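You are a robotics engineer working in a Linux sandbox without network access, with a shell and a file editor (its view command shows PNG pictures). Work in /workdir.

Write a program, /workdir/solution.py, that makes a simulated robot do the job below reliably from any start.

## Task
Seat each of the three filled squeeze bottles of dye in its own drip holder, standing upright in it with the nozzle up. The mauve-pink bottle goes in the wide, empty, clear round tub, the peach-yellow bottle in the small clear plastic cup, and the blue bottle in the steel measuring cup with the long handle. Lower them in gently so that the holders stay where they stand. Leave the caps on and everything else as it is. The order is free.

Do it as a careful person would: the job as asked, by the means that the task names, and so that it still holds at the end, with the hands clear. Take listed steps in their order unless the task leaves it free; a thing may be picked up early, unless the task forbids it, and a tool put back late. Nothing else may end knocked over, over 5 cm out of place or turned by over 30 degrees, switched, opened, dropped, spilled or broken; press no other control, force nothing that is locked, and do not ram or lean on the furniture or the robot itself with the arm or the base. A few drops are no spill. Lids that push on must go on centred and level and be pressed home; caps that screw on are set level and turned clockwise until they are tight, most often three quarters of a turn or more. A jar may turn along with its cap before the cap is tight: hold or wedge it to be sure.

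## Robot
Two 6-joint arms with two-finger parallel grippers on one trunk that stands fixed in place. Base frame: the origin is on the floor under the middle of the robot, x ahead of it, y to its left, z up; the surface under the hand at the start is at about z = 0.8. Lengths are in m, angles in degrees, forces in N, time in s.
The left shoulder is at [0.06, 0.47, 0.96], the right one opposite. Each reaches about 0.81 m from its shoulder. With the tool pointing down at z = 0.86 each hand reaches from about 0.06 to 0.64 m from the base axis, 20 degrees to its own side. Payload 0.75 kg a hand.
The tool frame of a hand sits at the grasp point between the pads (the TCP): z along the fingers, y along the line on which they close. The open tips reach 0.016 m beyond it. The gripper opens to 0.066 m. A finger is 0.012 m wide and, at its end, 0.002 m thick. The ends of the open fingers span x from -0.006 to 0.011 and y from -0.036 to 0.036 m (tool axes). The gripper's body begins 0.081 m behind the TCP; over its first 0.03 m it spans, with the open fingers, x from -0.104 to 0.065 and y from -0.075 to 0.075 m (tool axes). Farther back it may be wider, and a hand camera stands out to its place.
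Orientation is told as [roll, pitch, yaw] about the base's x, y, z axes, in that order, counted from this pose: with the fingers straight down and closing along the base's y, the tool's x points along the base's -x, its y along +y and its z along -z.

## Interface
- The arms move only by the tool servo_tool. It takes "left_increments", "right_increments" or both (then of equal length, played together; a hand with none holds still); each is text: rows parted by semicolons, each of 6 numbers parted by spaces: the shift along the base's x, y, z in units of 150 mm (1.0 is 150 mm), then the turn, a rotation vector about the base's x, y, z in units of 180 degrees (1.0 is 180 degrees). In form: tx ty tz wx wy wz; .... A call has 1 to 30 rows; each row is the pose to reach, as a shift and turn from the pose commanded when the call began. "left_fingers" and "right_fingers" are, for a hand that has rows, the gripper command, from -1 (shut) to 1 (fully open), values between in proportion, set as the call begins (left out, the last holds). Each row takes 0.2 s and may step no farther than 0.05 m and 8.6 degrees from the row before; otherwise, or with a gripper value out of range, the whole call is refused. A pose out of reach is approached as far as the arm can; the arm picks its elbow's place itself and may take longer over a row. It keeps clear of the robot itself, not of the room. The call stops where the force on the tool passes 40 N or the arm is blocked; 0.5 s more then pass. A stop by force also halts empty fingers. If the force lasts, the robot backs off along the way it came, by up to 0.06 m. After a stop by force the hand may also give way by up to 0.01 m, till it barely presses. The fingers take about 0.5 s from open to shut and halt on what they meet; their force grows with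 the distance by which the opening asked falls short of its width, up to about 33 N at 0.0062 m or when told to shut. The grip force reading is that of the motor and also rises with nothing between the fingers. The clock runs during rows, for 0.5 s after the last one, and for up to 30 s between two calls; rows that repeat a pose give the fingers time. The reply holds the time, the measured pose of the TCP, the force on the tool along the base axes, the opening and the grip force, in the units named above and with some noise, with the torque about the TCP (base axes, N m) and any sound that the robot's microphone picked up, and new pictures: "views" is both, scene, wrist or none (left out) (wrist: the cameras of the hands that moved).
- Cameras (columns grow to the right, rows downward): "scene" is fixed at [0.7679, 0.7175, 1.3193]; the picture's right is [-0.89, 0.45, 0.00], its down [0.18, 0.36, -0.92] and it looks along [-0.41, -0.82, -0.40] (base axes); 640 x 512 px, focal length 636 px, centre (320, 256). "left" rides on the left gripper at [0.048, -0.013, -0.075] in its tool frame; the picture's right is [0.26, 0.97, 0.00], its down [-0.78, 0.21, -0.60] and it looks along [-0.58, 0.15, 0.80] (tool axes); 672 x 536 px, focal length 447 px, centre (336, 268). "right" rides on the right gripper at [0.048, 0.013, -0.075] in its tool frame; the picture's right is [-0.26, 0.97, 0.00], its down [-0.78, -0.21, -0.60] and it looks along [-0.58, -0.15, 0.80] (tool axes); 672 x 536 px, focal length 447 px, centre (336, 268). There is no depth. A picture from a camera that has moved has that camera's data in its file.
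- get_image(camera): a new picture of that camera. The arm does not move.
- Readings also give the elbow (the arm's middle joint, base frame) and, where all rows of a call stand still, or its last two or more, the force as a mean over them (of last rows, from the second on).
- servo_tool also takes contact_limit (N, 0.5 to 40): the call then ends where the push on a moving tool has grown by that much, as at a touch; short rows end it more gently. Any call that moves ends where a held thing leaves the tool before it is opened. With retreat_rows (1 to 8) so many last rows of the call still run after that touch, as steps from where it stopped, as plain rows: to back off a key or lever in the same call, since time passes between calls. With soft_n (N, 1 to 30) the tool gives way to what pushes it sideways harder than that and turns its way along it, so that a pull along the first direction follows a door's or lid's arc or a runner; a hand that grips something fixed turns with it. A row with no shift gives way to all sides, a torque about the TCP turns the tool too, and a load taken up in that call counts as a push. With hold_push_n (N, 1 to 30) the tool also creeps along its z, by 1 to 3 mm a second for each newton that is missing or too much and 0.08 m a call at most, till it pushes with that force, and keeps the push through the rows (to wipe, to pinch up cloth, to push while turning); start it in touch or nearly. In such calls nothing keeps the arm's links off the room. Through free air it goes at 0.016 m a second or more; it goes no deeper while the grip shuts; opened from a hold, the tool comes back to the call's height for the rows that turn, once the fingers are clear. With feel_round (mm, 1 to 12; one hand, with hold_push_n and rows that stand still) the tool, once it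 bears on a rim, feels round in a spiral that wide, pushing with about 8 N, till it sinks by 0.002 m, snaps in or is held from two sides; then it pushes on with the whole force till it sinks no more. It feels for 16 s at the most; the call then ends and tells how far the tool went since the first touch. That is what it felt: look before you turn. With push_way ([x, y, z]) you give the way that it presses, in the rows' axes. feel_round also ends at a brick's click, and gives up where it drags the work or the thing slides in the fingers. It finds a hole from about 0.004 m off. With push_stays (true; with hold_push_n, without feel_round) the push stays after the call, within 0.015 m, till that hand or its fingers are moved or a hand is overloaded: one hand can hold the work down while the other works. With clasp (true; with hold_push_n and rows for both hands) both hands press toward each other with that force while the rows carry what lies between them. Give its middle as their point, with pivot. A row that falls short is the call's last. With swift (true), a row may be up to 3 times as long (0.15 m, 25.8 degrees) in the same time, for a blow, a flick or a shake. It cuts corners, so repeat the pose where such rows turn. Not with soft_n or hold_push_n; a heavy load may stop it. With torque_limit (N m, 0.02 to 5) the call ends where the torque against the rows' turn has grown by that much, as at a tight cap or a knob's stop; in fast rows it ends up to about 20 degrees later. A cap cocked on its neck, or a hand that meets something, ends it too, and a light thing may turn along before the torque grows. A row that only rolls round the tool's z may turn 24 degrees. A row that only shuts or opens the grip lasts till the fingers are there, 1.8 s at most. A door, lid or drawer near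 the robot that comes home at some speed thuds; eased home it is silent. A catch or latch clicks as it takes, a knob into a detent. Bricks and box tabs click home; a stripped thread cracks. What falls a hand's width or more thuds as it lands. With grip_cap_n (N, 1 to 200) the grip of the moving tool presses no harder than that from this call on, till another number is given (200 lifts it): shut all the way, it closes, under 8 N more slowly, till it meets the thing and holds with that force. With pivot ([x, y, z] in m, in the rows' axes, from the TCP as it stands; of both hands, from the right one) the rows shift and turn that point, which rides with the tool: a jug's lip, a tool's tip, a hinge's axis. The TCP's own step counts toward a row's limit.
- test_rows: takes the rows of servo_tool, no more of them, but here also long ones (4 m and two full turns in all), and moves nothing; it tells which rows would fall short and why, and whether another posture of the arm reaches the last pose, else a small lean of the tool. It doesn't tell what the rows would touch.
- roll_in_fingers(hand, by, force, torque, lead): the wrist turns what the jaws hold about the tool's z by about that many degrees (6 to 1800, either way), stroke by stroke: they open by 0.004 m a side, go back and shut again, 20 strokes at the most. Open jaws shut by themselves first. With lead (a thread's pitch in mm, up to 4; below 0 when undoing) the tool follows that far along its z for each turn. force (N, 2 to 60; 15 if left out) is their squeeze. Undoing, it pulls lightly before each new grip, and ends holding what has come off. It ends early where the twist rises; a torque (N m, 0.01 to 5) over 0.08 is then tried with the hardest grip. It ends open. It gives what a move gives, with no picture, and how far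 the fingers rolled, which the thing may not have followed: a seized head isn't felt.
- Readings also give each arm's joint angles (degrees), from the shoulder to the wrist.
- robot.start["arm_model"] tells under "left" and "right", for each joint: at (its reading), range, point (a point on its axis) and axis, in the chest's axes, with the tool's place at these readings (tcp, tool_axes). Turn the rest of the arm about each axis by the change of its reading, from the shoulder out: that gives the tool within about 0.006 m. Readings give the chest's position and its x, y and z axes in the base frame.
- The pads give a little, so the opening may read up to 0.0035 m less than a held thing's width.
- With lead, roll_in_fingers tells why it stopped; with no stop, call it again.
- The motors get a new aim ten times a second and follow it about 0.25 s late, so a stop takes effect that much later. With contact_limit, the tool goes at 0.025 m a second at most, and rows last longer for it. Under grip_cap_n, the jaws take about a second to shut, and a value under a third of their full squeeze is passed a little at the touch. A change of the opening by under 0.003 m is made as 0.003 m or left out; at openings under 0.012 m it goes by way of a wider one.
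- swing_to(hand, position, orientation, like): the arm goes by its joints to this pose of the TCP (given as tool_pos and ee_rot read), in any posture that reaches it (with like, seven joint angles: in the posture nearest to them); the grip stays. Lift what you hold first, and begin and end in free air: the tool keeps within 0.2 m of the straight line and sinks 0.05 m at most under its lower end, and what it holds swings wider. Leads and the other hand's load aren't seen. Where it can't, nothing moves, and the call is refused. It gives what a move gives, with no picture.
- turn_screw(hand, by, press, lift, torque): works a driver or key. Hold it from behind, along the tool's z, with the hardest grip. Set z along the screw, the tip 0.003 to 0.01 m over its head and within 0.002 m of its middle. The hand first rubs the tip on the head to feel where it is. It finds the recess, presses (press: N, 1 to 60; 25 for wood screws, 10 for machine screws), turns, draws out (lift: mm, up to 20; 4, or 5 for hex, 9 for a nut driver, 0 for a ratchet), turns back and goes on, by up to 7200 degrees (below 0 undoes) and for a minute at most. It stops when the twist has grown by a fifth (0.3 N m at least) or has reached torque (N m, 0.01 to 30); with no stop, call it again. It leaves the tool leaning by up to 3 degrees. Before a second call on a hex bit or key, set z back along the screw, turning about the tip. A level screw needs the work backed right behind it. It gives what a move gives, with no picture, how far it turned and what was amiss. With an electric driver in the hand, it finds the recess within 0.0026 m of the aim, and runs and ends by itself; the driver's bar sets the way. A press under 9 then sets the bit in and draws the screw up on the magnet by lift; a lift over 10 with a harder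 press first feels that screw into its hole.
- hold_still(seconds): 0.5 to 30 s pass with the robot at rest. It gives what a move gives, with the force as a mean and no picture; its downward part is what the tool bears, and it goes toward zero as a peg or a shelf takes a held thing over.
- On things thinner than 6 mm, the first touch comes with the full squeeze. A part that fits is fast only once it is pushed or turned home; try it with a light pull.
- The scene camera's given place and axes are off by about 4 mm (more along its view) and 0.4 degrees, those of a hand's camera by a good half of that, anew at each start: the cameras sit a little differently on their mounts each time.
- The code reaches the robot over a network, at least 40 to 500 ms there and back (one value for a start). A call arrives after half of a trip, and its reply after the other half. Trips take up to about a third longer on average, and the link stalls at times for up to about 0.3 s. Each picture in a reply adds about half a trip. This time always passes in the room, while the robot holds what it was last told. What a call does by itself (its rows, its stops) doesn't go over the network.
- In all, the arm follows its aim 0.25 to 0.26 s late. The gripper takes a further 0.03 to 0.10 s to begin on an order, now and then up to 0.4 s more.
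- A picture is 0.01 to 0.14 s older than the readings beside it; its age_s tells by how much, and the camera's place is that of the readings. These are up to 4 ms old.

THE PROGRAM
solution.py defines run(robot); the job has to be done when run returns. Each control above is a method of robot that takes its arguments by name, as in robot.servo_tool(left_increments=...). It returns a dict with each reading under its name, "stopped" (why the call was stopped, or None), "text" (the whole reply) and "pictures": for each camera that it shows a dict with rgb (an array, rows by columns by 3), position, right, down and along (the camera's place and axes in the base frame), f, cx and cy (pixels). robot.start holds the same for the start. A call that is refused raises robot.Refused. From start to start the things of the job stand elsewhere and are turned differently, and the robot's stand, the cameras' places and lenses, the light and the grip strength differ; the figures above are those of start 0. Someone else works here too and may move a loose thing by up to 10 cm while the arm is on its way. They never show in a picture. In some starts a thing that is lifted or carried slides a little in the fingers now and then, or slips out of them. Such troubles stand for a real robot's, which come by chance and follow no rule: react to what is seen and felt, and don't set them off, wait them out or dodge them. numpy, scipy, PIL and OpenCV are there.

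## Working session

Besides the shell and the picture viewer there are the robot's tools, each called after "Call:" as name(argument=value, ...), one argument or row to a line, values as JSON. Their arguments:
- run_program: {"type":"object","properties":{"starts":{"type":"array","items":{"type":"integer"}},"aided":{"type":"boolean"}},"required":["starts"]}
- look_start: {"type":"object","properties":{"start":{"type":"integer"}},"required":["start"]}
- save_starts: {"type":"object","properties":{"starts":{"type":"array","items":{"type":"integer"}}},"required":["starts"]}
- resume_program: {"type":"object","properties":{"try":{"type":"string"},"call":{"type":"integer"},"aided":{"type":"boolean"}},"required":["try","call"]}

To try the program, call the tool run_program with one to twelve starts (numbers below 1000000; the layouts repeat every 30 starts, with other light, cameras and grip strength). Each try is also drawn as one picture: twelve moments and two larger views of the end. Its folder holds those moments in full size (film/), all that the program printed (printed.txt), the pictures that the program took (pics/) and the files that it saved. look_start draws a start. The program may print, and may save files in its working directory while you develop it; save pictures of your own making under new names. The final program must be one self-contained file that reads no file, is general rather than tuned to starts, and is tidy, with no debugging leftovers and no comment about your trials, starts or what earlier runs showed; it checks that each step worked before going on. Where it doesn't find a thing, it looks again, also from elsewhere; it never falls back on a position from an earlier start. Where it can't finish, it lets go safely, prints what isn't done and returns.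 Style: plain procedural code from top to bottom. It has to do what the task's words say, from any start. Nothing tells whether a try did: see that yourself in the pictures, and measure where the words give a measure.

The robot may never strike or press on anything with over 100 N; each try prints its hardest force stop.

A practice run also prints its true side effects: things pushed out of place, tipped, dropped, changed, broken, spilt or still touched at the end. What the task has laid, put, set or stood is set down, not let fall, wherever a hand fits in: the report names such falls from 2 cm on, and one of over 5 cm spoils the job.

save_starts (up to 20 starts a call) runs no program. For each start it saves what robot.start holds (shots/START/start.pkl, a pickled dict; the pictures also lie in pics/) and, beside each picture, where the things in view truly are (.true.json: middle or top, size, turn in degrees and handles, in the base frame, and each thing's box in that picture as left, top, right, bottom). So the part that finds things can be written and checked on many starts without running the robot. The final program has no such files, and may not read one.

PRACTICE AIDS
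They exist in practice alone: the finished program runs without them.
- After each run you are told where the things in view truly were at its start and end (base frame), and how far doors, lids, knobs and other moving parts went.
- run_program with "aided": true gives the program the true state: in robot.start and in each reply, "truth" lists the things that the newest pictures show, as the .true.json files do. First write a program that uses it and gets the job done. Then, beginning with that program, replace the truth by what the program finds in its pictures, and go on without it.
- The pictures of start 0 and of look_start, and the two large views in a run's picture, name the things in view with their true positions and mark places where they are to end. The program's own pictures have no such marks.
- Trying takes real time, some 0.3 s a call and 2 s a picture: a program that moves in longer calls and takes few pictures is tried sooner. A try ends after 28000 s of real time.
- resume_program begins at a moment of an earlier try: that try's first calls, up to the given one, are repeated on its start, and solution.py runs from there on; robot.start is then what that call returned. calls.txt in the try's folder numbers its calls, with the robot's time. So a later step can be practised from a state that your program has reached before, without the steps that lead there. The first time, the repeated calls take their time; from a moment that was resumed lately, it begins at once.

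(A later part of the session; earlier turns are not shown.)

```bash
cd /workdir && ls -la . src dev runs && cat src/p1.py
```

```text
.:
total 64
drwxr-xr-x  9 agent agent  4096 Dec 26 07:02 .
drwxr-xr-x 22 root  root   4096 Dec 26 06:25 ..
drwxr-xr-x  2 agent agent  4096 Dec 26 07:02 dev
drwxr-xr-x  2 agent agent  4096 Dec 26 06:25 pics
drwxr-xr-x  7 agent agent  4096 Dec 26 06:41 runs
drwxr-xr-x 22 agent agent  4096 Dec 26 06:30 shots
-rw-r--r--  1 agent agent 28101 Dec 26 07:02 solution.py
drwxr-xr-x  2 agent agent  4096 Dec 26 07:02 src
drwxr-xr-x  3 agent agent  4096 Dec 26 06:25 start0
drwxr-xr-x  2 agent agent  4096 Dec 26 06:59 view

dev:
total 234728
drwxr-xr-x 2 agent agent      4096 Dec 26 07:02 .
drwxr-xr-x 9 agent agent      4096 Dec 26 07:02 ..
-rw-r--r-- 1 agent agent 120029088 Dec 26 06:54 cal.pkl
-rw-r--r-- 1 agent agent 120249865 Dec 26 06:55 cal2.pkl
-rw-r--r-- 1 agent agent       664 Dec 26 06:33 common.py
-rw-r--r-- 1 agent agent      3001 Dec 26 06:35 exp1.py
-rw-r--r-- 1 agent agent      1669 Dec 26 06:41 exp2.py
-rw-r--r-- 1 agent agent      1138 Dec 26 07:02 exp3.py
-rw-r--r-- 1 agent agent      2118 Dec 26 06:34 kin.py
-rw-r--r-- 1 agent agent       633 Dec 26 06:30 mont.py
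-rw-r--r-- 1 agent agent       692 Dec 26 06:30 summ.py
-rw-r--r-- 1 agent agent       561 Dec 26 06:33 t1.py
-rw-r--r-- 1 agent agent       910 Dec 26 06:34 t2.py
-rw-r--r-- 1 agent agent       352 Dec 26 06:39 t3.py
-rw-r--r-- 1 agent agent       783 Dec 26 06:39 t4.py
-rw-r--r-- 1 agent agent       566 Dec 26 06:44 t5.py
-rw-r--r-- 1 agent agent       420 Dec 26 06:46 t6.py
-rw-r--r-- 1 agent agent      2776 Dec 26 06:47 t7.py
-rw-r--r-- 1 agent agent       346 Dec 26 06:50 t8.py
-rw-r--r-- 1 agent agent      2504 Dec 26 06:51 t9.py
-rw-r--r-- 1 agent agent      5834 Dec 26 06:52 vis0.py

runs:
total 28
drwxr-xr-x 7 agent agent 4096 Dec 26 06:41 .
drwxr-xr-x 9 agent agent 4096 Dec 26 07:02 ..
drwxr-xr-x 4 agent agent 4096 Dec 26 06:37 002_start3
drwxr-xr-x 4 agent agent 4096 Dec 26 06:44 003_start0
drwxr-xr-x 4 agent agent 4096 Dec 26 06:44 003_start1
drwxr-xr-x 4 agent agent 4096 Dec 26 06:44 003_start12
drwxr-xr-x 4 agent agent 4096 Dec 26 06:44 003_start5

src:
total 36
drwxr-xr-x 2 agent agent  4096 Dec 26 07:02 .
drwxr-xr-x 9 agent agent  4096 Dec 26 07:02 ..
-rw-r--r-- 1 agent agent  7161 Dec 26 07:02 p1.py
-rw-r--r-- 1 agent agent 19802 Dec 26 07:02 p2.py
"""Seat three squeeze bottles of dye upright in their drip holders.

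Bottles and holders are found by matching their outlines in the pictures.  One
Kalman filter holds their places together with the errors of the cameras and of
the arms' joints, so that every picture also calibrates the robot.  Each bottle
is gripped by its upper body, carried over its holder and lowered in steps while
the free hand's camera and the scene camera watch.

Lengths are in metres and angles in radians.  A pose is a pair (position, axes);
a twist is a small turn and shift (three numbers each) of a pose.
"""
from itertools import permutations
from types import SimpleNamespace as Record

import cv2
import numpy as np
from scipy.ndimage import maximum_filter
from scipy.spatial.transform import Rotation

DEG = np.pi / 180
UP = np.array([0.0, 0.0, 1.0])
TABLE = 0.8
HOLDER_OF = {"mauve bottle": "tub", "yellow bottle": "clear cup", "blue bottle": "steel cup"}
OTHER = {"left": "right", "right": "left"}


# ---------------------------------------------------------------- the arms

SHOULDER = {"left": np.array([0.06, 0.47, 0.96]), "right": np.array([0.06, -0.47, 0.96])}
JOINT_SIGNS = {"left": np.array([-1, 1, 1, -1, 1, -1]), "right": np.ones(6)}
UPPER_ARM, FOREARM, HAND = 0.3059, 0.300, 0.1998
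CRANK = 11.31 * DEG  # the upper arm leans this much at a shoulder reading of zero


def turn(vector):
    """Rotation matrices of rotation vectors."""
    return Rotation.from_rotvec(vector).as_matrix()


def turn_of(matrix):
    """Rotation vectors of rotation matrices."""
    return Rotation.from_matrix(matrix).as_rotvec()


def about_y(angle):
    return turn(np.multiply.outer(angle, [0.0, 1.0, 0.0]))


def about_z(angle):
    return turn(np.multiply.outer(angle, UP))


def skew(v):
    return np.array([[0, -v[2], v[1]], [v[2], 0, -v[0]], [-v[1], v[0], 0]])


def unit(v):
    return v / np.maximum(np.linalg.norm(v, axis=-1, keepdims=True), 1e-12)


def heading_of(v):
    return np.arctan2(v[..., 1], v[..., 0])


def tool_axes(heading, pitch):
    """Axes of a hand that points along `heading`, `pitch` below level, its jaws level."""
    return about_z(heading) @ about_y(pitch + np.pi / 2)


def solve_arm(hand, pos, axes):
    """Joint angles, elbow and wrist for tool poses; poses out of reach give a straight arm."""
    wrist = pos - HAND * axes[..., 2]
    span = wrist - SHOULDER[hand]
    cosine = ((span ** 2).sum(-1) - UPPER_ARM ** 2 - FOREARM ** 2) / (2 * UPPER_ARM * FOREARM)
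    bend = np.arccos(np.clip(cosine, -1, 1))
    waist = heading_of(span)
    lean = (np.arctan2(np.hypot(span[..., 0], span[..., 1]), span[..., 2])
            - np.arctan2(FOREARM * np.sin(bend), UPPER_ARM + FOREARM * np.cos(bend)))
    forearm = about_z(waist) @ about_y(lean + bend)
    rest = np.swapaxes(forearm, -1, -2) @ axes
    joints = np.stack([waist, lean - CRANK, bend + CRANK,
                       np.arctan2(rest[..., 1, 2], rest[..., 0, 2]),
                       np.arccos(np.clip(rest[..., 2, 2], -1, 1)),
                       np.arctan2(rest[..., 2, 1], -rest[..., 2, 0])], -1)
    return joints, wrist - FOREARM * forearm[..., 2], wrist


def arm_error_map(hand, pose):
    """Twist of the tool for each of an arm's errors: six joint offsets and the tool's own twist."""
    pos, axes = pose
    joints, elbow, wrist = solve_arm(hand, pos, axes)
    forearm = about_z(joints[0]) @ about_y(joints[1] + joints[2])
    hinge = forearm[:, 1]
    wrist_hinge = (forearm @ about_z(joints[3]))[:, 1]
    spins = np.array([UP, hinge, hinge, forearm[:, 2], wrist_hinge, axes[:, 2]])
    pivots = np.array([SHOULDER[hand], SHOULDER[hand], elbow, wrist, wrist, wrist])
    by_joints = np.vstack([spins.T, np.cross(spins, pos - pivots).T])
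    return np.hstack([by_joints, np.kron(np.eye(2), axes)])


def arm_balls(hand, pos, axes, gap=0.066):
    """Centres and radii of balls that cover the fingers, the gripper and the arm."""
    half = gap / 2
    parts = [(x, side * (half + y), z, r) for side in (-1, 1) for x, y, z, r in (
        (0.002, 0.002, 0.010, 0.007), (0.002, 0.005, -0.005, 0.009), (0.0, 0.009, -0.025, 0.013),
        (0.0, 0.014, -0.048, 0.018), (0.0, 0.018, -0.072, 0.022))]
    parts += [(x, y, -0.103, 0.024) for x in (-0.02, 0.02) for y in (-0.053, -0.018, 0.018, 0.053)]
    parts += [(0.050, 0.013 if hand == "right" else -0.013, -0.085, 0.018),
              (-0.085, 0.0, -0.112, 0.032), (-0.05, 0.0, -0.135, 0.03),
              (0.0, 0.0, -0.14, 0.042), (0.0, 0.0, -0.18, 0.04)]
    parts = np.array(parts)
    _, elbow, wrist = solve_arm(hand, pos, axes)
    share = np.linspace(0, 1, 7)[:, None]
    wrist, elbow = wrist[..., None, :], elbow[..., None, :]
    centres = np.concatenate([pos[..., None, :] + parts[:, :3] @ np.swapaxes(axes, -1, -2),
                              wrist + share * (elbow - wrist),
                              elbow + share[1:5] * (SHOULDER[hand] - elbow)], -2)
    return centres, np.r_[parts[:, 3], np.full(11, 0.038)]


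# ---------------------------------------------------------------- the filter
#
# A belief is a pair (mean, covariance) of all unknown errors.  A body is a
# nominal pose plus the linear map from some of those errors to its twist.

SCENE_DOUBT = np.r_[np.full(3, 0.45 * DEG), np.full(3, 0.005)]
ARM_BIAS = np.r_[0, 0, -1.0 * DEG, np.zeros(9)]
ARM_DOUBT = np.r_[np.array([1.1, 0.8, 1.0, 3.0, 2.0, 2.2, 0.3, 0.3, 0.3]) * DEG, np.full(3, 0.004)]
PLAY_DOUBT = np.r_[np.full(3, 0.3 * DEG), np.full(3, 0.002)]
STANDING_DOUBT = np.array([0.6 * DEG, 0.6 * DEG, 0, 0.008, 0.008, 0.0007])


def extend(belief, doubt, start=0.0, parent=None, share=0.0):
    """Add unknowns, optionally as a share of older ones; returns the belief and their slots."""
    mean, cov = belief
    old, new = len(mean), len(doubt)
    link = np.zeros((new, old))
    if parent is not None:
        link[np.arange(new), parent] = share
    across = link @ cov
    cov = np.block([[cov, across.T], [across, across @ link.T + np.diag(np.square(doubt))]])
    return (np.r_[mean, link @ mean + start], cov), np.arange(old, old + new)


def free_body(belief, pose, doubt):
    """Add a body whose twist is an unknown of its own."""
    belief, slots = extend(belief, doubt)
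    return belief, Record(pos=pose[0], axes=pose[1], slots=slots, map=np.eye(6))


def shift_pivot(offset):
    """Matrix that restates a twist for a point `offset` away."""
    return np.block([[np.eye(3), np.zeros((3, 3))], [-skew(offset), np.eye(3)]])


def riding_on(body, pos, axes):
    """A body at another nominal pose that shares the errors of `body`."""
    return Record(pos=pos, axes=axes, slots=body.slots, map=shift_pivot(pos - body.pos) @ body.map)


def pose_of(body, mean):
    twist = body.map @ mean[body.slots]
    return body.pos + twist[3:], turn(twist[:3]) @ body.axes


def relative_map(thing, camera, mean):
    """Map from all unknowns to the twist of a thing as the camera sees it."""
    result = np.zeros((6, len(mean)))
    offset = pose_of(thing, mean)[0] - pose_of(camera, mean)[0]
    result[:, thing.slots] += thing.map
    result[:, camera.slots] -= shift_pivot(offset) @ camera.map
    return result
```

```bash
cd /workdir && cat src/p2.py && cat dev/exp3.py && cat dev/common.py dev/mont.py
```

```text
# ---------------------------------------------------------------- outlines in pictures

EDGE, LINE, RED = 0, 1, 2  # what an outline point shows
WALL, RING, UNDERSIDE, TOPSIDE, SPOT = range(5)  # how it lies on the thing
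CHANCE = 0.25  # a response that speaks neither for a match nor against it


def wall(r0, h0, r1, h1, count):
    slope = (r1 - r0) / (h1 - h0)
    return [(WALL, EDGE, r0 + slope * (h - h0), h, slope, side, 1)
            for h in np.linspace(h0, h1, count) for side in (-1, 1)]


def ring(radius, height, count):
    return [(RING, LINE, radius, height, 0, a, 1) for a in np.arange(count) * 2 * np.pi / count]


def arc(lie, radius, height, count):
    return [(lie, EDGE, radius, height, 0, a, 1) for a in np.linspace(-1.15, 1.15, count)]


def red_spot(height, weight):
    return [(SPOT, RED, 0, height, 0, 0, weight)]


def shape(radius, height, points):
    """A thing that is round about its axis, with the points of its outline."""
    lie, shows, r, h, slope, angle, weight = np.array(points, np.float32).T
    return Record(radius=radius, height=height, lie=lie, shows=shows, r=r, h=h,
                  slope=slope, angle=angle, weight=weight / np.abs(weight).sum())


BOTTLE = shape(0.0245, 0.209,
               wall(0.0243, 0.008, 0.0242, 0.137, 14) + arc(UNDERSIDE, 0.0243, 0.0027, 9)
               + wall(0.0161, 0.161, 0.0161, 0.170, 3) + arc(UNDERSIDE, 0.0158, 0.1583, 3)
               + arc(TOPSIDE, 0.0162, 0.1723, 2) + wall(0.0045, 0.182, 0.0039, 0.191, 2)
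               + wall(0.005, 0.2, 0.005, 0.206, 2) + arc(TOPSIDE, 0.0048, 0.2089, 3)
               + red_spot(0.203, 8))
SHAPES = {
    "clear cup": shape(0.038, 0.080, wall(0.0282, 0.006, 0.0352, 0.068, 7) + ring(0.0368, 0.079, 30)
                       + arc(UNDERSIDE, 0.0279, 0.0018, 9)),
    "steel cup": shape(0.040, 0.052, wall(0.0357, 0.006, 0.0368, 0.038, 5) + ring(0.0393, 0.0513, 30)
                       + arc(UNDERSIDE, 0.0357, 0.0006, 9)),
    "tub": shape(0.081, 0.092, wall(0.0574, 0.006, 0.0678, 0.056, 6) + ring(0.0747, 0.0918, 24)
                 + ring(0.079, 0.0845, 25) + arc(UNDERSIDE, 0.0567, 0.002, 9)
                 + red_spot(0.02, -5) + red_spot(0.04, -5) + red_spot(0.06, -5)),
}

# What the open fingers cover in the left hand's picture; the right one is its mirror image.
FINGER_SHADES = [[(0, 124), (202, 119), (205, 188), (22, 536), (0, 536)],
                 [(490, 194), (672, 287), (672, 536), (514, 536), (459, 238)]]
OPEN_VIEW = 9.0


def shape_of(name):
    return SHAPES.get(name, BOTTLE)


def finger_shade(camera, size):
    """Depth picture that is zero where a hand's own fingers are."""
    depth = np.full(size, OPEN_VIEW, np.float32)
    if camera != "scene":
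        cv2.fillPoly(depth, [np.array(corners) for corners in FINGER_SHADES], 0.0)
    return np.ascontiguousarray(depth[:, ::-1]) if camera == "right" else depth


def features(rgb):
    """Sharp and blurred maps of gradient products, curvature and redness."""
    image = cv2.GaussianBlur(rgb.astype(np.float32), (0, 0), 0.8)
    gx, gy = cv2.Sobel(image, -1, 1, 0) / 8, cv2.Sobel(image, -1, 0, 1) / 8
    redness = (image[..., 0] - image[..., 1:].max(2)) / (image[..., 0] + 10)
    redness = np.clip((redness - 0.3) / 0.2, 0, 1)
    sharp = np.dstack([(gx * gx).mean(2), (gx * gy).mean(2), (gy * gy).mean(2), redness])
    grey = cv2.GaussianBlur(image.mean(2), (0, 0), 0.75)
    curvature = np.dstack([cv2.Sobel(grey, -1, i, 2 - i) / -4 for i in (2, 1, 0)])
    blurred = cv2.GaussianBlur(sharp, (0, 0), 2.5) * 2
    return Record(sharp=sharp, curvature=curvature, blurred=blurred)


def sample(image, pixels, mode=cv2.INTER_LINEAR):
    """Values of a picture at a table (rows x columns x 2) of places; zero outside it."""
    return cv2.remap(image, (pixels - 0.5).astype(np.float32), None, mode)


def to_pixels(view, points):
    return view.focal * points[..., :2] / np.maximum(points[..., 2:], 1e-3) + view.centre


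def outline(view, eye, form, feet, spines):
    """Points (camera axes), pixels and picture normals of a shape at many places."""
    feet = ((feet - eye[0]) @ eye[1]).astype(np.float32)
    spines = (spines @ eye[1]).astype(np.float32)
    eye_height = -(feet * spines).sum(1, keepdims=True)
    toward = -feet - eye_height * spines
    eye_distance = np.linalg.norm(toward, axis=1, keepdims=True) + 1e-6
    toward /= eye_distance
    frame = np.stack([toward, np.cross(spines, toward), spines], 1)

    on_wall = form.lie == WALL
    grazing = (form.r + form.slope * (eye_height - form.h)) / eye_distance
    far_side = np.where(eye_height > form.h, form.lie == TOPSIDE, form.lie == UNDERSIDE)
    cos = np.where(on_wall, np.minimum(grazing, 0.95), np.cos(form.angle) * (1 - 2 * far_side.astype(np.float32)))
    sin = np.where(on_wall, form.angle * np.sqrt(1 - np.minimum(cos * cos, 1)), np.sin(form.angle))
    exists = np.where(on_wall, grazing < 0.95, (form.lie != UNDERSIDE) | far_side | (cos > grazing))

    points = feet[:, None] + np.stack([form.r * cos, form.r * sin, form.h + 0 * cos], -1) @ frame
    tangents = np.stack([np.where(on_wall, form.slope * cos, -sin), np.where(on_wall, form.slope * sin, cos),
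                         on_wall + 0 * cos], -1) @ frame
    along = tangents[..., :2] * points[..., 2:] - points[..., :2] * tangents[..., 2:]
    normals = along[..., ::-1] * (np.float32([1, -1]) / (np.hypot(along[..., :1], along[..., 1:]) + 1e-9))
    return points, to_pixels(view, points), normals, exists


def in_sight(depth, points, pixels):
    return (points[..., 2] > 0.03) & (sample(depth, pixels, cv2.INTER_NEAREST) > points[..., 2])


def contrast(view, pixels, normals, shows, blurred=False):
    """How strongly the picture shows an edge or a bright line across each normal, and its redness."""
    nx, ny = normals[..., 0], normals[..., 1]
    xx, xy, yy = nx * nx, 2 * nx * ny, ny * ny
    t = sample(view.maps.blurred if blurred else view.maps.sharp, pixels)
    across = np.maximum(t[..., 0] * xx + t[..., 1] * xy + t[..., 2] * yy, 0)
    strength = np.sqrt(across) - np.sqrt(np.maximum(t[..., 0] + t[..., 2] - across, 0))
    if not blurred and (shows == LINE).any():
        c = sample(view.maps.curvature, pixels)
        across = c[..., 0] * xx + c[..., 1] * xy + c[..., 2] * yy
        strength = np.where(shows == LINE, 2 * (across - np.abs(c[..., 0] + c[..., 2] - across)), strength)
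    return np.maximum(strength, 0), np.minimum(t[..., 3], 1)


def evidence(view, eye, depth, form, feet, spines, blurred=False):
    """For many places of a shape: how far the picture speaks for it, and the share that is in sight."""
    points, pixels, normals, exists = outline(view, eye, form, feet, spines)
    seen = exists & in_sight(depth, points, pixels)
    strength, redness = contrast(view, pixels, normals, form.shows, blurred)
    response = np.where(form.shows == RED, redness, strength / (strength + 3))
    neutral = np.where(form.weight > 0, CHANCE + 0.1 * blurred, 0)
    return ((response - neutral) * seen) @ form.weight, seen @ np.maximum(form.weight, 0)


def thing_balls(name, pose):
    """Balls that fill a thing, if it hides what lies behind it."""
    if shape_of(name) is BOTTLE:
        heights = np.r_[np.arange(0.015, 0.14, 0.012), 0.165]
        radii = np.r_[np.full(len(heights) - 1, 0.025), 0.018]
    elif name == "steel cup":
        heights, radii = np.array([0.02]), np.array([0.035])
    else:
        heights, radii = np.zeros(0), np.zeros(0)
    return pose[0] + heights[:, None] * pose[1][:, 2], radii


def shade(view, eye, balls):
    """Depth picture of whatever may hide a thing from a view."""
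    depth = np.full(view.fingers.shape, OPEN_VIEW, np.float32)
    centres = (np.vstack([b[0] for b in balls]) - eye[0]) @ eye[1]
    radii = np.concatenate([b[1] for b in balls])
    pixels = to_pixels(view, centres)
    for i in np.argsort(-centres[:, 2]):
        if centres[i, 2] > radii[i] and np.abs(pixels[i]).max() < 3000:
            size = int(view.focal * radii[i] / centres[i, 2] + 2)
            cv2.circle(depth, (int(pixels[i, 0]), int(pixels[i, 1])), size, float(centres[i, 2]), -1)
    return np.minimum(depth, view.fingers)


def shade_for(world, mean, view, name):
    """The shade cast by the arms and by all known things but the one named."""
    things = [thing_balls(n, pose_of(body, mean)) for n, body in world.things.items() if n != name]
    return shade(view, pose_of(view.body, mean), view.arms + things)


# ---------------------------------------------------------------- fitting and finding

MATCH = 0.08  # least evidence per share in sight that counts as a match


def model_doubt(foot, eye):
    """Covariance of the part of a thing's twist that a picture cannot pin down."""
    sight = 0.005 * (foot - eye[0])
    doubt = np.diag(np.r_[np.full(3, 0.25 * DEG), np.full(3, 0.0003)] ** 2)
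    doubt[3:, 3:] += np.outer(sight, sight)
    return doubt


def best_twist(world, view, eye, depth, form, pose, spread):
    """Search the likely twists of a thing, coarsely and then finely, for the best outline."""
    root = np.linalg.cholesky(spread)
    foot, spine = pose[0], pose[1][:, 2]

    def rate(draws, blurred):
        twists = draws @ root.T
        spines = unit(spine + np.cross(twists[:, :3], spine))
        value = evidence(view, eye, depth, form, foot + twists[:, 3:], spines, blurred)[0]
        return value - 0.002 * (draws ** 2).sum(1)

    blur = view.focal * np.sqrt(np.trace(spread[3:, 3:]) / 3) / np.linalg.norm(foot - eye[0])
    draws = world.random.normal(size=(int(np.clip(25 * blur ** 2, 200, 6000)), 6)) * 1.15
    draws[0] = 0
    values, step = rate(draws, blur > 5), 0.5
    while step * blur > 0.4:
        draws = draws[np.argsort(-values)[:20]]
        draws = np.vstack([draws, np.repeat(draws, 15, 0) + step * world.random.normal(size=(300, 6))])
        values, step = rate(draws, step * blur > 3.5), step * 0.65
    return root @ draws[values.argmax()]


def edge_pull(view, eye, depth, form, foot, spine, reach):
    """Normal equations for the twist that moves an outline onto the nearest edges."""
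    points, pixels, normals, exists = (a[0] for a in outline(view, eye, form, foot[None], spine[None]))
    steps = np.arange(-reach, reach + 0.01, 0.25)
    probes = pixels[:, None] + steps[:, None] * normals[:, None]
    strength = contrast(view, probes, normals[:, None], form.shows[:, None])[0]
    peak = (strength * np.exp(-0.7 * (steps / reach) ** 2)).argmax(1)
    height, shift = strength.max(1), steps[peak]
    usable = (exists & in_sight(depth, points[None], pixels[None])[0] & (form.shows != RED)
              & (np.abs(shift) < reach) & (height > 1))
    weight = usable * height / (height + 3) / (0.8 + shift ** 2)
    rate = np.c_[normals, -(normals * points[:, :2]).sum(1) / points[:, 2]] * view.focal / points[:, 2:]
    rate = rate @ eye[1].T
    rows = np.c_[np.cross(points @ eye[1].T + eye[0] - foot, rate), rate]
    return rows.T @ (rows * weight[:, None]), rows.T @ (weight * shift)


def fit_view(world, belief, view, name, body):
    """Match a thing in one view; returns the updated belief, the evidence and the share in sight."""
    mean, cov = belief
    form, eye, pose = shape_of(name), pose_of(view.body, mean), pose_of(body, mean)
    depth = shade_for(world, mean, view, name)
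    share = evidence(view, eye, depth, form, pose[0][None], pose[1][None, :, 2])[1][0]
    if share < 0.25:
        return belief, 0.0, 0.0
    relative = relative_map(body, view.body, mean)
    linked, floor = cov @ relative.T, model_doubt(pose[0], eye)
    spread = relative @ linked + floor
    pull = np.linalg.solve(spread, best_twist(world, view, eye, depth, form, pose, spread))
    for reach in (3, 2, 2, None):
        guess, slack = mean + linked @ pull, floor @ pull
        eye, pose = pose_of(view.body, guess), pose_of(body, guess)
        foot, spine = pose[0] + slack[3:], turn(slack[:3]) @ pose[1][:, 2]
        if reach:
            stiffness, force = edge_pull(view, eye, depth, form, foot, spine, reach)
            blend = np.linalg.inv(np.eye(6) + stiffness @ spread)
            pull = blend @ (force + stiffness @ spread @ pull)
    value, share = (a[0] for a in evidence(view, eye, depth, form, foot[None], spine[None]))
    surprise = pull @ spread @ pull
    value -= 0.002 * surprise
    if share < 0.25 or value < MATCH * share or surprise > 36:
        return belief, min(value, 0.5 * MATCH * share), share
    cov = cov - linked @ blend @ stiffness @ linked.T
    return (guess, (cov + cov.T) / 2), value, share


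def fit(world, belief, views, name, body):
    """Try a thing's body against several views, those that show it best first."""
    def promise(view):
        eye, pose = pose_of(view.body, belief[0]), pose_of(body, belief[0])
        share = evidence(view, eye, view.fingers, shape_of(name), pose[0][None], pose[1][None, :, 2])[1][0]
        return share + (view.camera == "scene")

    trial = Record(belief=belief, body=body, value=0.0, share=0.0, cameras=[])
    for view in sorted(views, key=promise, reverse=True):
        before = trial.belief
        trial.belief, value, share = fit_view(world, before, view, name, body)
        trial.value, trial.share = trial.value + value, trial.share + share
        if trial.belief is not before:
            trial.cameras.append(view.camera)
    return trial


def likely_spots(world, views, name, low, high, count):
    """The places within a rectangle where the views speak most for a standing thing."""
    mean, cov = world.belief
    pitch = 0.005 if np.max(high - low) > 0.4 else 0.003
    grid = np.stack(np.meshgrid(np.arange(low[0], high[0], pitch), np.arange(low[1], high[1], pitch)), -1)
    feet = np.c_[grid.reshape(-1, 2), np.full(grid[..., 0].size, TABLE)]
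    form, total = shape_of(name), np.zeros(grid.shape[:2])
    for view in views:
        eye, depth = pose_of(view.body, mean), shade_for(world, mean, view, name)
        middles = (feet + UP * form.height / 2 - eye[0]) @ eye[1]
        off_centre = np.abs(to_pixels(view, middles) - view.centre) / view.centre
        framed = np.flatnonzero((middles[:, 2] > 0.05) & (off_centre.max(1) < 1.3))
        values = np.zeros(len(feet))
        for part in np.array_split(framed, len(framed) // 3000 + 1):
            if len(part):
                values[part] = evidence(view, eye, depth, form, feet[part], np.tile(UP, (len(part), 1)), True)[0]
        drift = riding_on(view.body, eye[0] + 0.4 * eye[1][:, 2], eye[1])
        drift = np.sqrt(np.trace((drift.map @ cov[np.ix_(drift.slots, drift.slots)] @ drift.map.T)[3:, 3:]))
        cells = 1 + 2 * int(np.ceil((0.002 if view.camera == "scene" else 0.7 * drift) / pitch))
        total += maximum_filter(values.reshape(total.shape), cells) + 0.1 * values.reshape(total.shape)
    total = total.ravel()
    for other, body in world.things.items():
        if other != name and (shape_of(other) is BOTTLE) == (form is BOTTLE):
            apart = np.linalg.norm(feet - pose_of(body, mean)[0], axis=1)
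            total[apart < form.radius + shape_of(other).radius - 0.015] = -np.inf
    spots = []
    for _ in range(count):
        best = total.argmax()
        if not spots or total[best] > 0.3 * spots[0][1]:
            spots.append((feet[best], total[best]))
        total[np.linalg.norm(feet - feet[best], axis=1) < 0.02] = -np.inf
    return [foot for foot, _ in spots]


def search(world, views, name, low, high, count=3):
    """The best fit of a standing thing within a rectangle."""
    trials = []
    for foot in likely_spots(world, views, name, low, high, count):
        belief, body = free_body(world.belief, (foot, np.eye(3)), STANDING_DOUBT)
        trials.append(fit(world, belief, views, name, body))
    return max(trials, key=lambda trial: trial.value)


def accept(world, name, trial):
    world.belief, world.things[name] = trial.belief, trial.body


def where(world, name):
    return pose_of(world.things[name], world.belief[0])


def dye_colour(world, views, name, pose):
    """Mean tint of the dye in a bottle: positive for yellow, negative for blue, near zero for mauve."""
    tints = []
    for view in views:
        eye = pose_of(view.body, world.belief[0])
        side = unit(np.cross(pose[1][:, 2], pose[0] - eye[0]))
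        points = np.array([[pose[0] + h * pose[1][:, 2] + s * side
                            for h in np.arange(0.02, 0.125, 0.01) for s in (-0.012, 0, 0.012)]])
        points = (points - eye[0]) @ eye[1]
        pixels = to_pixels(view, points)
        seen = in_sight(shade_for(world, world.belief[0], view, name), points, pixels)
        if seen.mean() > 0.4:
            colours = sample(view.rgb, pixels)[seen].astype(float)
            tints.append(np.median((colours[:, 0] - colours[:, 2]) / (colours[:, 0] + colours[:, 2] + 10)))
    return np.mean(tints) if tints else np.nan


# ---------------------------------------------------------------- readings and views

def new_world(robot):
    """Everything that the program knows and has commanded."""
    world = Record(robot=robot, things={}, hands={}, random=np.random.default_rng(0))
    picture = robot.start["pictures"]["scene"]
    world.belief, world.scene = free_body((np.zeros(0), np.zeros((0, 0))), camera_pose(picture), SCENE_DOUBT)
    for hand in SHOULDER:
        world.belief, errors = extend(world.belief, ARM_DOUBT, ARM_BIAS)
        world.hands[hand] = Record(errors=errors, play=None, joints=None, holds=None)
    take_readings(world, robot.start)
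    for hand, arm in world.hands.items():
        arm.command = arm.reading
    return world


def camera_pose(picture):
    axes = np.array([picture["right"], picture["down"], picture["along"]], float).T
    return np.array(picture["position"], float), Rotation.from_matrix(axes).as_matrix()


def take_readings(world, reply):
    for hand, arm in world.hands.items():
        turned = Rotation.from_euler("xyz", reply[hand + "_ee_rot"], degrees=True).as_matrix()
        arm.reading = np.array(reply[hand + "_tool_pos"], float), turned @ tool_axes(0.0, np.pi / 2)
        arm.gap, arm.squeeze = reply[hand + "_finger_gap"], reply[hand + "_finger_force"]


def renew_play(world, hand):
    """Let the part of an arm's error that its joint offsets do not explain drift with its travel."""
    arm = world.hands[hand]
    joints = solve_arm(hand, *arm.reading)[0]
    share = 0.0 if arm.play is None else 0.97 * np.exp(-np.linalg.norm(joints - arm.joints) / (40 * DEG))
    world.belief, arm.play = extend(world.belief, PLAY_DOUBT * np.sqrt(1 - share ** 2), 0.0, arm.play, share)
    arm.joints = joints


def hand_body(world, hand, reading=None):
    """The tool as it truly stands when the arm reads a pose (by default its present one)."""
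    arm = world.hands[hand]
    reading = reading or arm.reading
    return Record(pos=reading[0], axes=reading[1], slots=np.r_[arm.errors, arm.play],
                  map=np.hstack([arm_error_map(hand, reading), np.eye(6)]))


def hand_pose(world, hand):
    return pose_of(hand_body(world, hand), world.belief[0])


def make_views(world, pictures):
    """Views of pictures that were taken at the present readings."""
    for hand in SHOULDER:
        renew_play(world, hand)
    views = []
    for camera, picture in pictures.items():
        body = world.scene if camera == "scene" else riding_on(hand_body(world, camera), *camera_pose(picture))
        rgb = np.ascontiguousarray(picture["rgb"])
        views.append(Record(
            camera=camera, body=body, rgb=rgb, maps=features(rgb), focal=float(picture["f"]),
            centre=np.float32([picture["cx"], picture["cy"]]), fingers=finger_shade(camera, rgb.shape[:2]),
            arms=[arm_balls(h, *hand_pose(world, h), world.hands[h].gap) for h in SHOULDER if h != camera]))
    return views


import pickle
def run(robot):
    LOG=[(robot.start,robot.start['pictures'])]
    w=new_world(robot)
    from_=dict((h,w.hands[h].reading) for h in SHOULDER)
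    def polar(h,az,rad,z,pitch,daz=0):
        s=(1 if h=='right' else -1); az*=DEG*s; p=SHOULDER[h]+[rad*np.cos(az),rad*np.sin(az),0]; p[2]=z
        return p,tool_axes(az+s*daz*DEG,pitch*DEG)
    def go(h,t):
        p0,R0=from_[h]; wv=turn_of(t[1]@R0.T); n=int(max(np.linalg.norm(t[0]-p0)/0.035,np.linalg.norm(wv)/(6*DEG)))+1
        rows=[np.r_[(t[0]-p0)/0.15,wv/np.pi]*k/n for k in range(1,n+1)]
        r=robot.servo_tool(**{h+'_increments':';'.join(' '.join('%.5f'%v for v in x) for x in rows)}); from_[h]=t
        if 'out of reach' in r['text'] or r['stopped']: print(r['text'])
    for h in SHOULDER: go(h,polar(h,10,0.25,1.18,80))
    for h in SHOULDER:
        for a in [(62,0.40,1.2,85,-35),(45,0.24,1.2,80,5),(18,0.25,1.18,80,0)]:
            go(h,polar(h,*a)); r=robot.hold_still(seconds=0.5)
            LOG.append((r,robot.get_image(camera=h)['pictures']))
    LOG.append((r,robot.get_image(camera='scene')['pictures']))
    pickle.dump(LOG,open('log.pkl','wb'))
import json,pickle,glob,os,sys
import numpy as np, cv2
from scipy.spatial.transform import Rotation as Rot
from scipy.optimize import least_squares
np.set_printoptions(precision=4,suppress=True,linewidth=160)
def load(s): return pickle.load(open(f'/workdir/shots/{s}/start.pkl','rb'))
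def truth(s,c): return json.load(open(f'/workdir/shots/{s}/pics/000_{c}.true.json'))['things']
def camR(p): return np.array([p['right'],p['down'],p['along']]).T
def proj(p,X,R=None,t=None):
    R=camR(p) if R is None else R; t=p['position'] if t is None else t
    c=(np.asarray(X)-t)@R
    return np.stack([p['cx']+p['f']*c[...,0]/c[...,2],p['cy']+p['f']*c[...,1]/c[...,2]],-1)
import cv2,sys,numpy as np
def mont(files,out,cols,scale=1.0,labels=None):
    ims=[]
    for i,f in enumerate(files):
        im=cv2.imread(f) if isinstance(f,str) else f
        im=cv2.resize(im,(int(672*scale),int(536*scale)),interpolation=cv2.INTER_AREA)
        cv2.putText(im,labels[i] if labels else (f[-28:] if isinstance(f,str) else str(i)),(4,14),0,0.45,(0,255,0),1)
        ims.append(im)
    while len(ims)%cols: ims.append(ims[0]*0)
    cv2.imwrite(out,np.vstack([np.hstack(ims[i:i+cols]) for i in range(0,len(ims),cols)]))
if __name__=='__main__':
    mont(sys.argv[4:],sys.argv[1],int(sys.argv[2]),float(sys.argv[3]))
```

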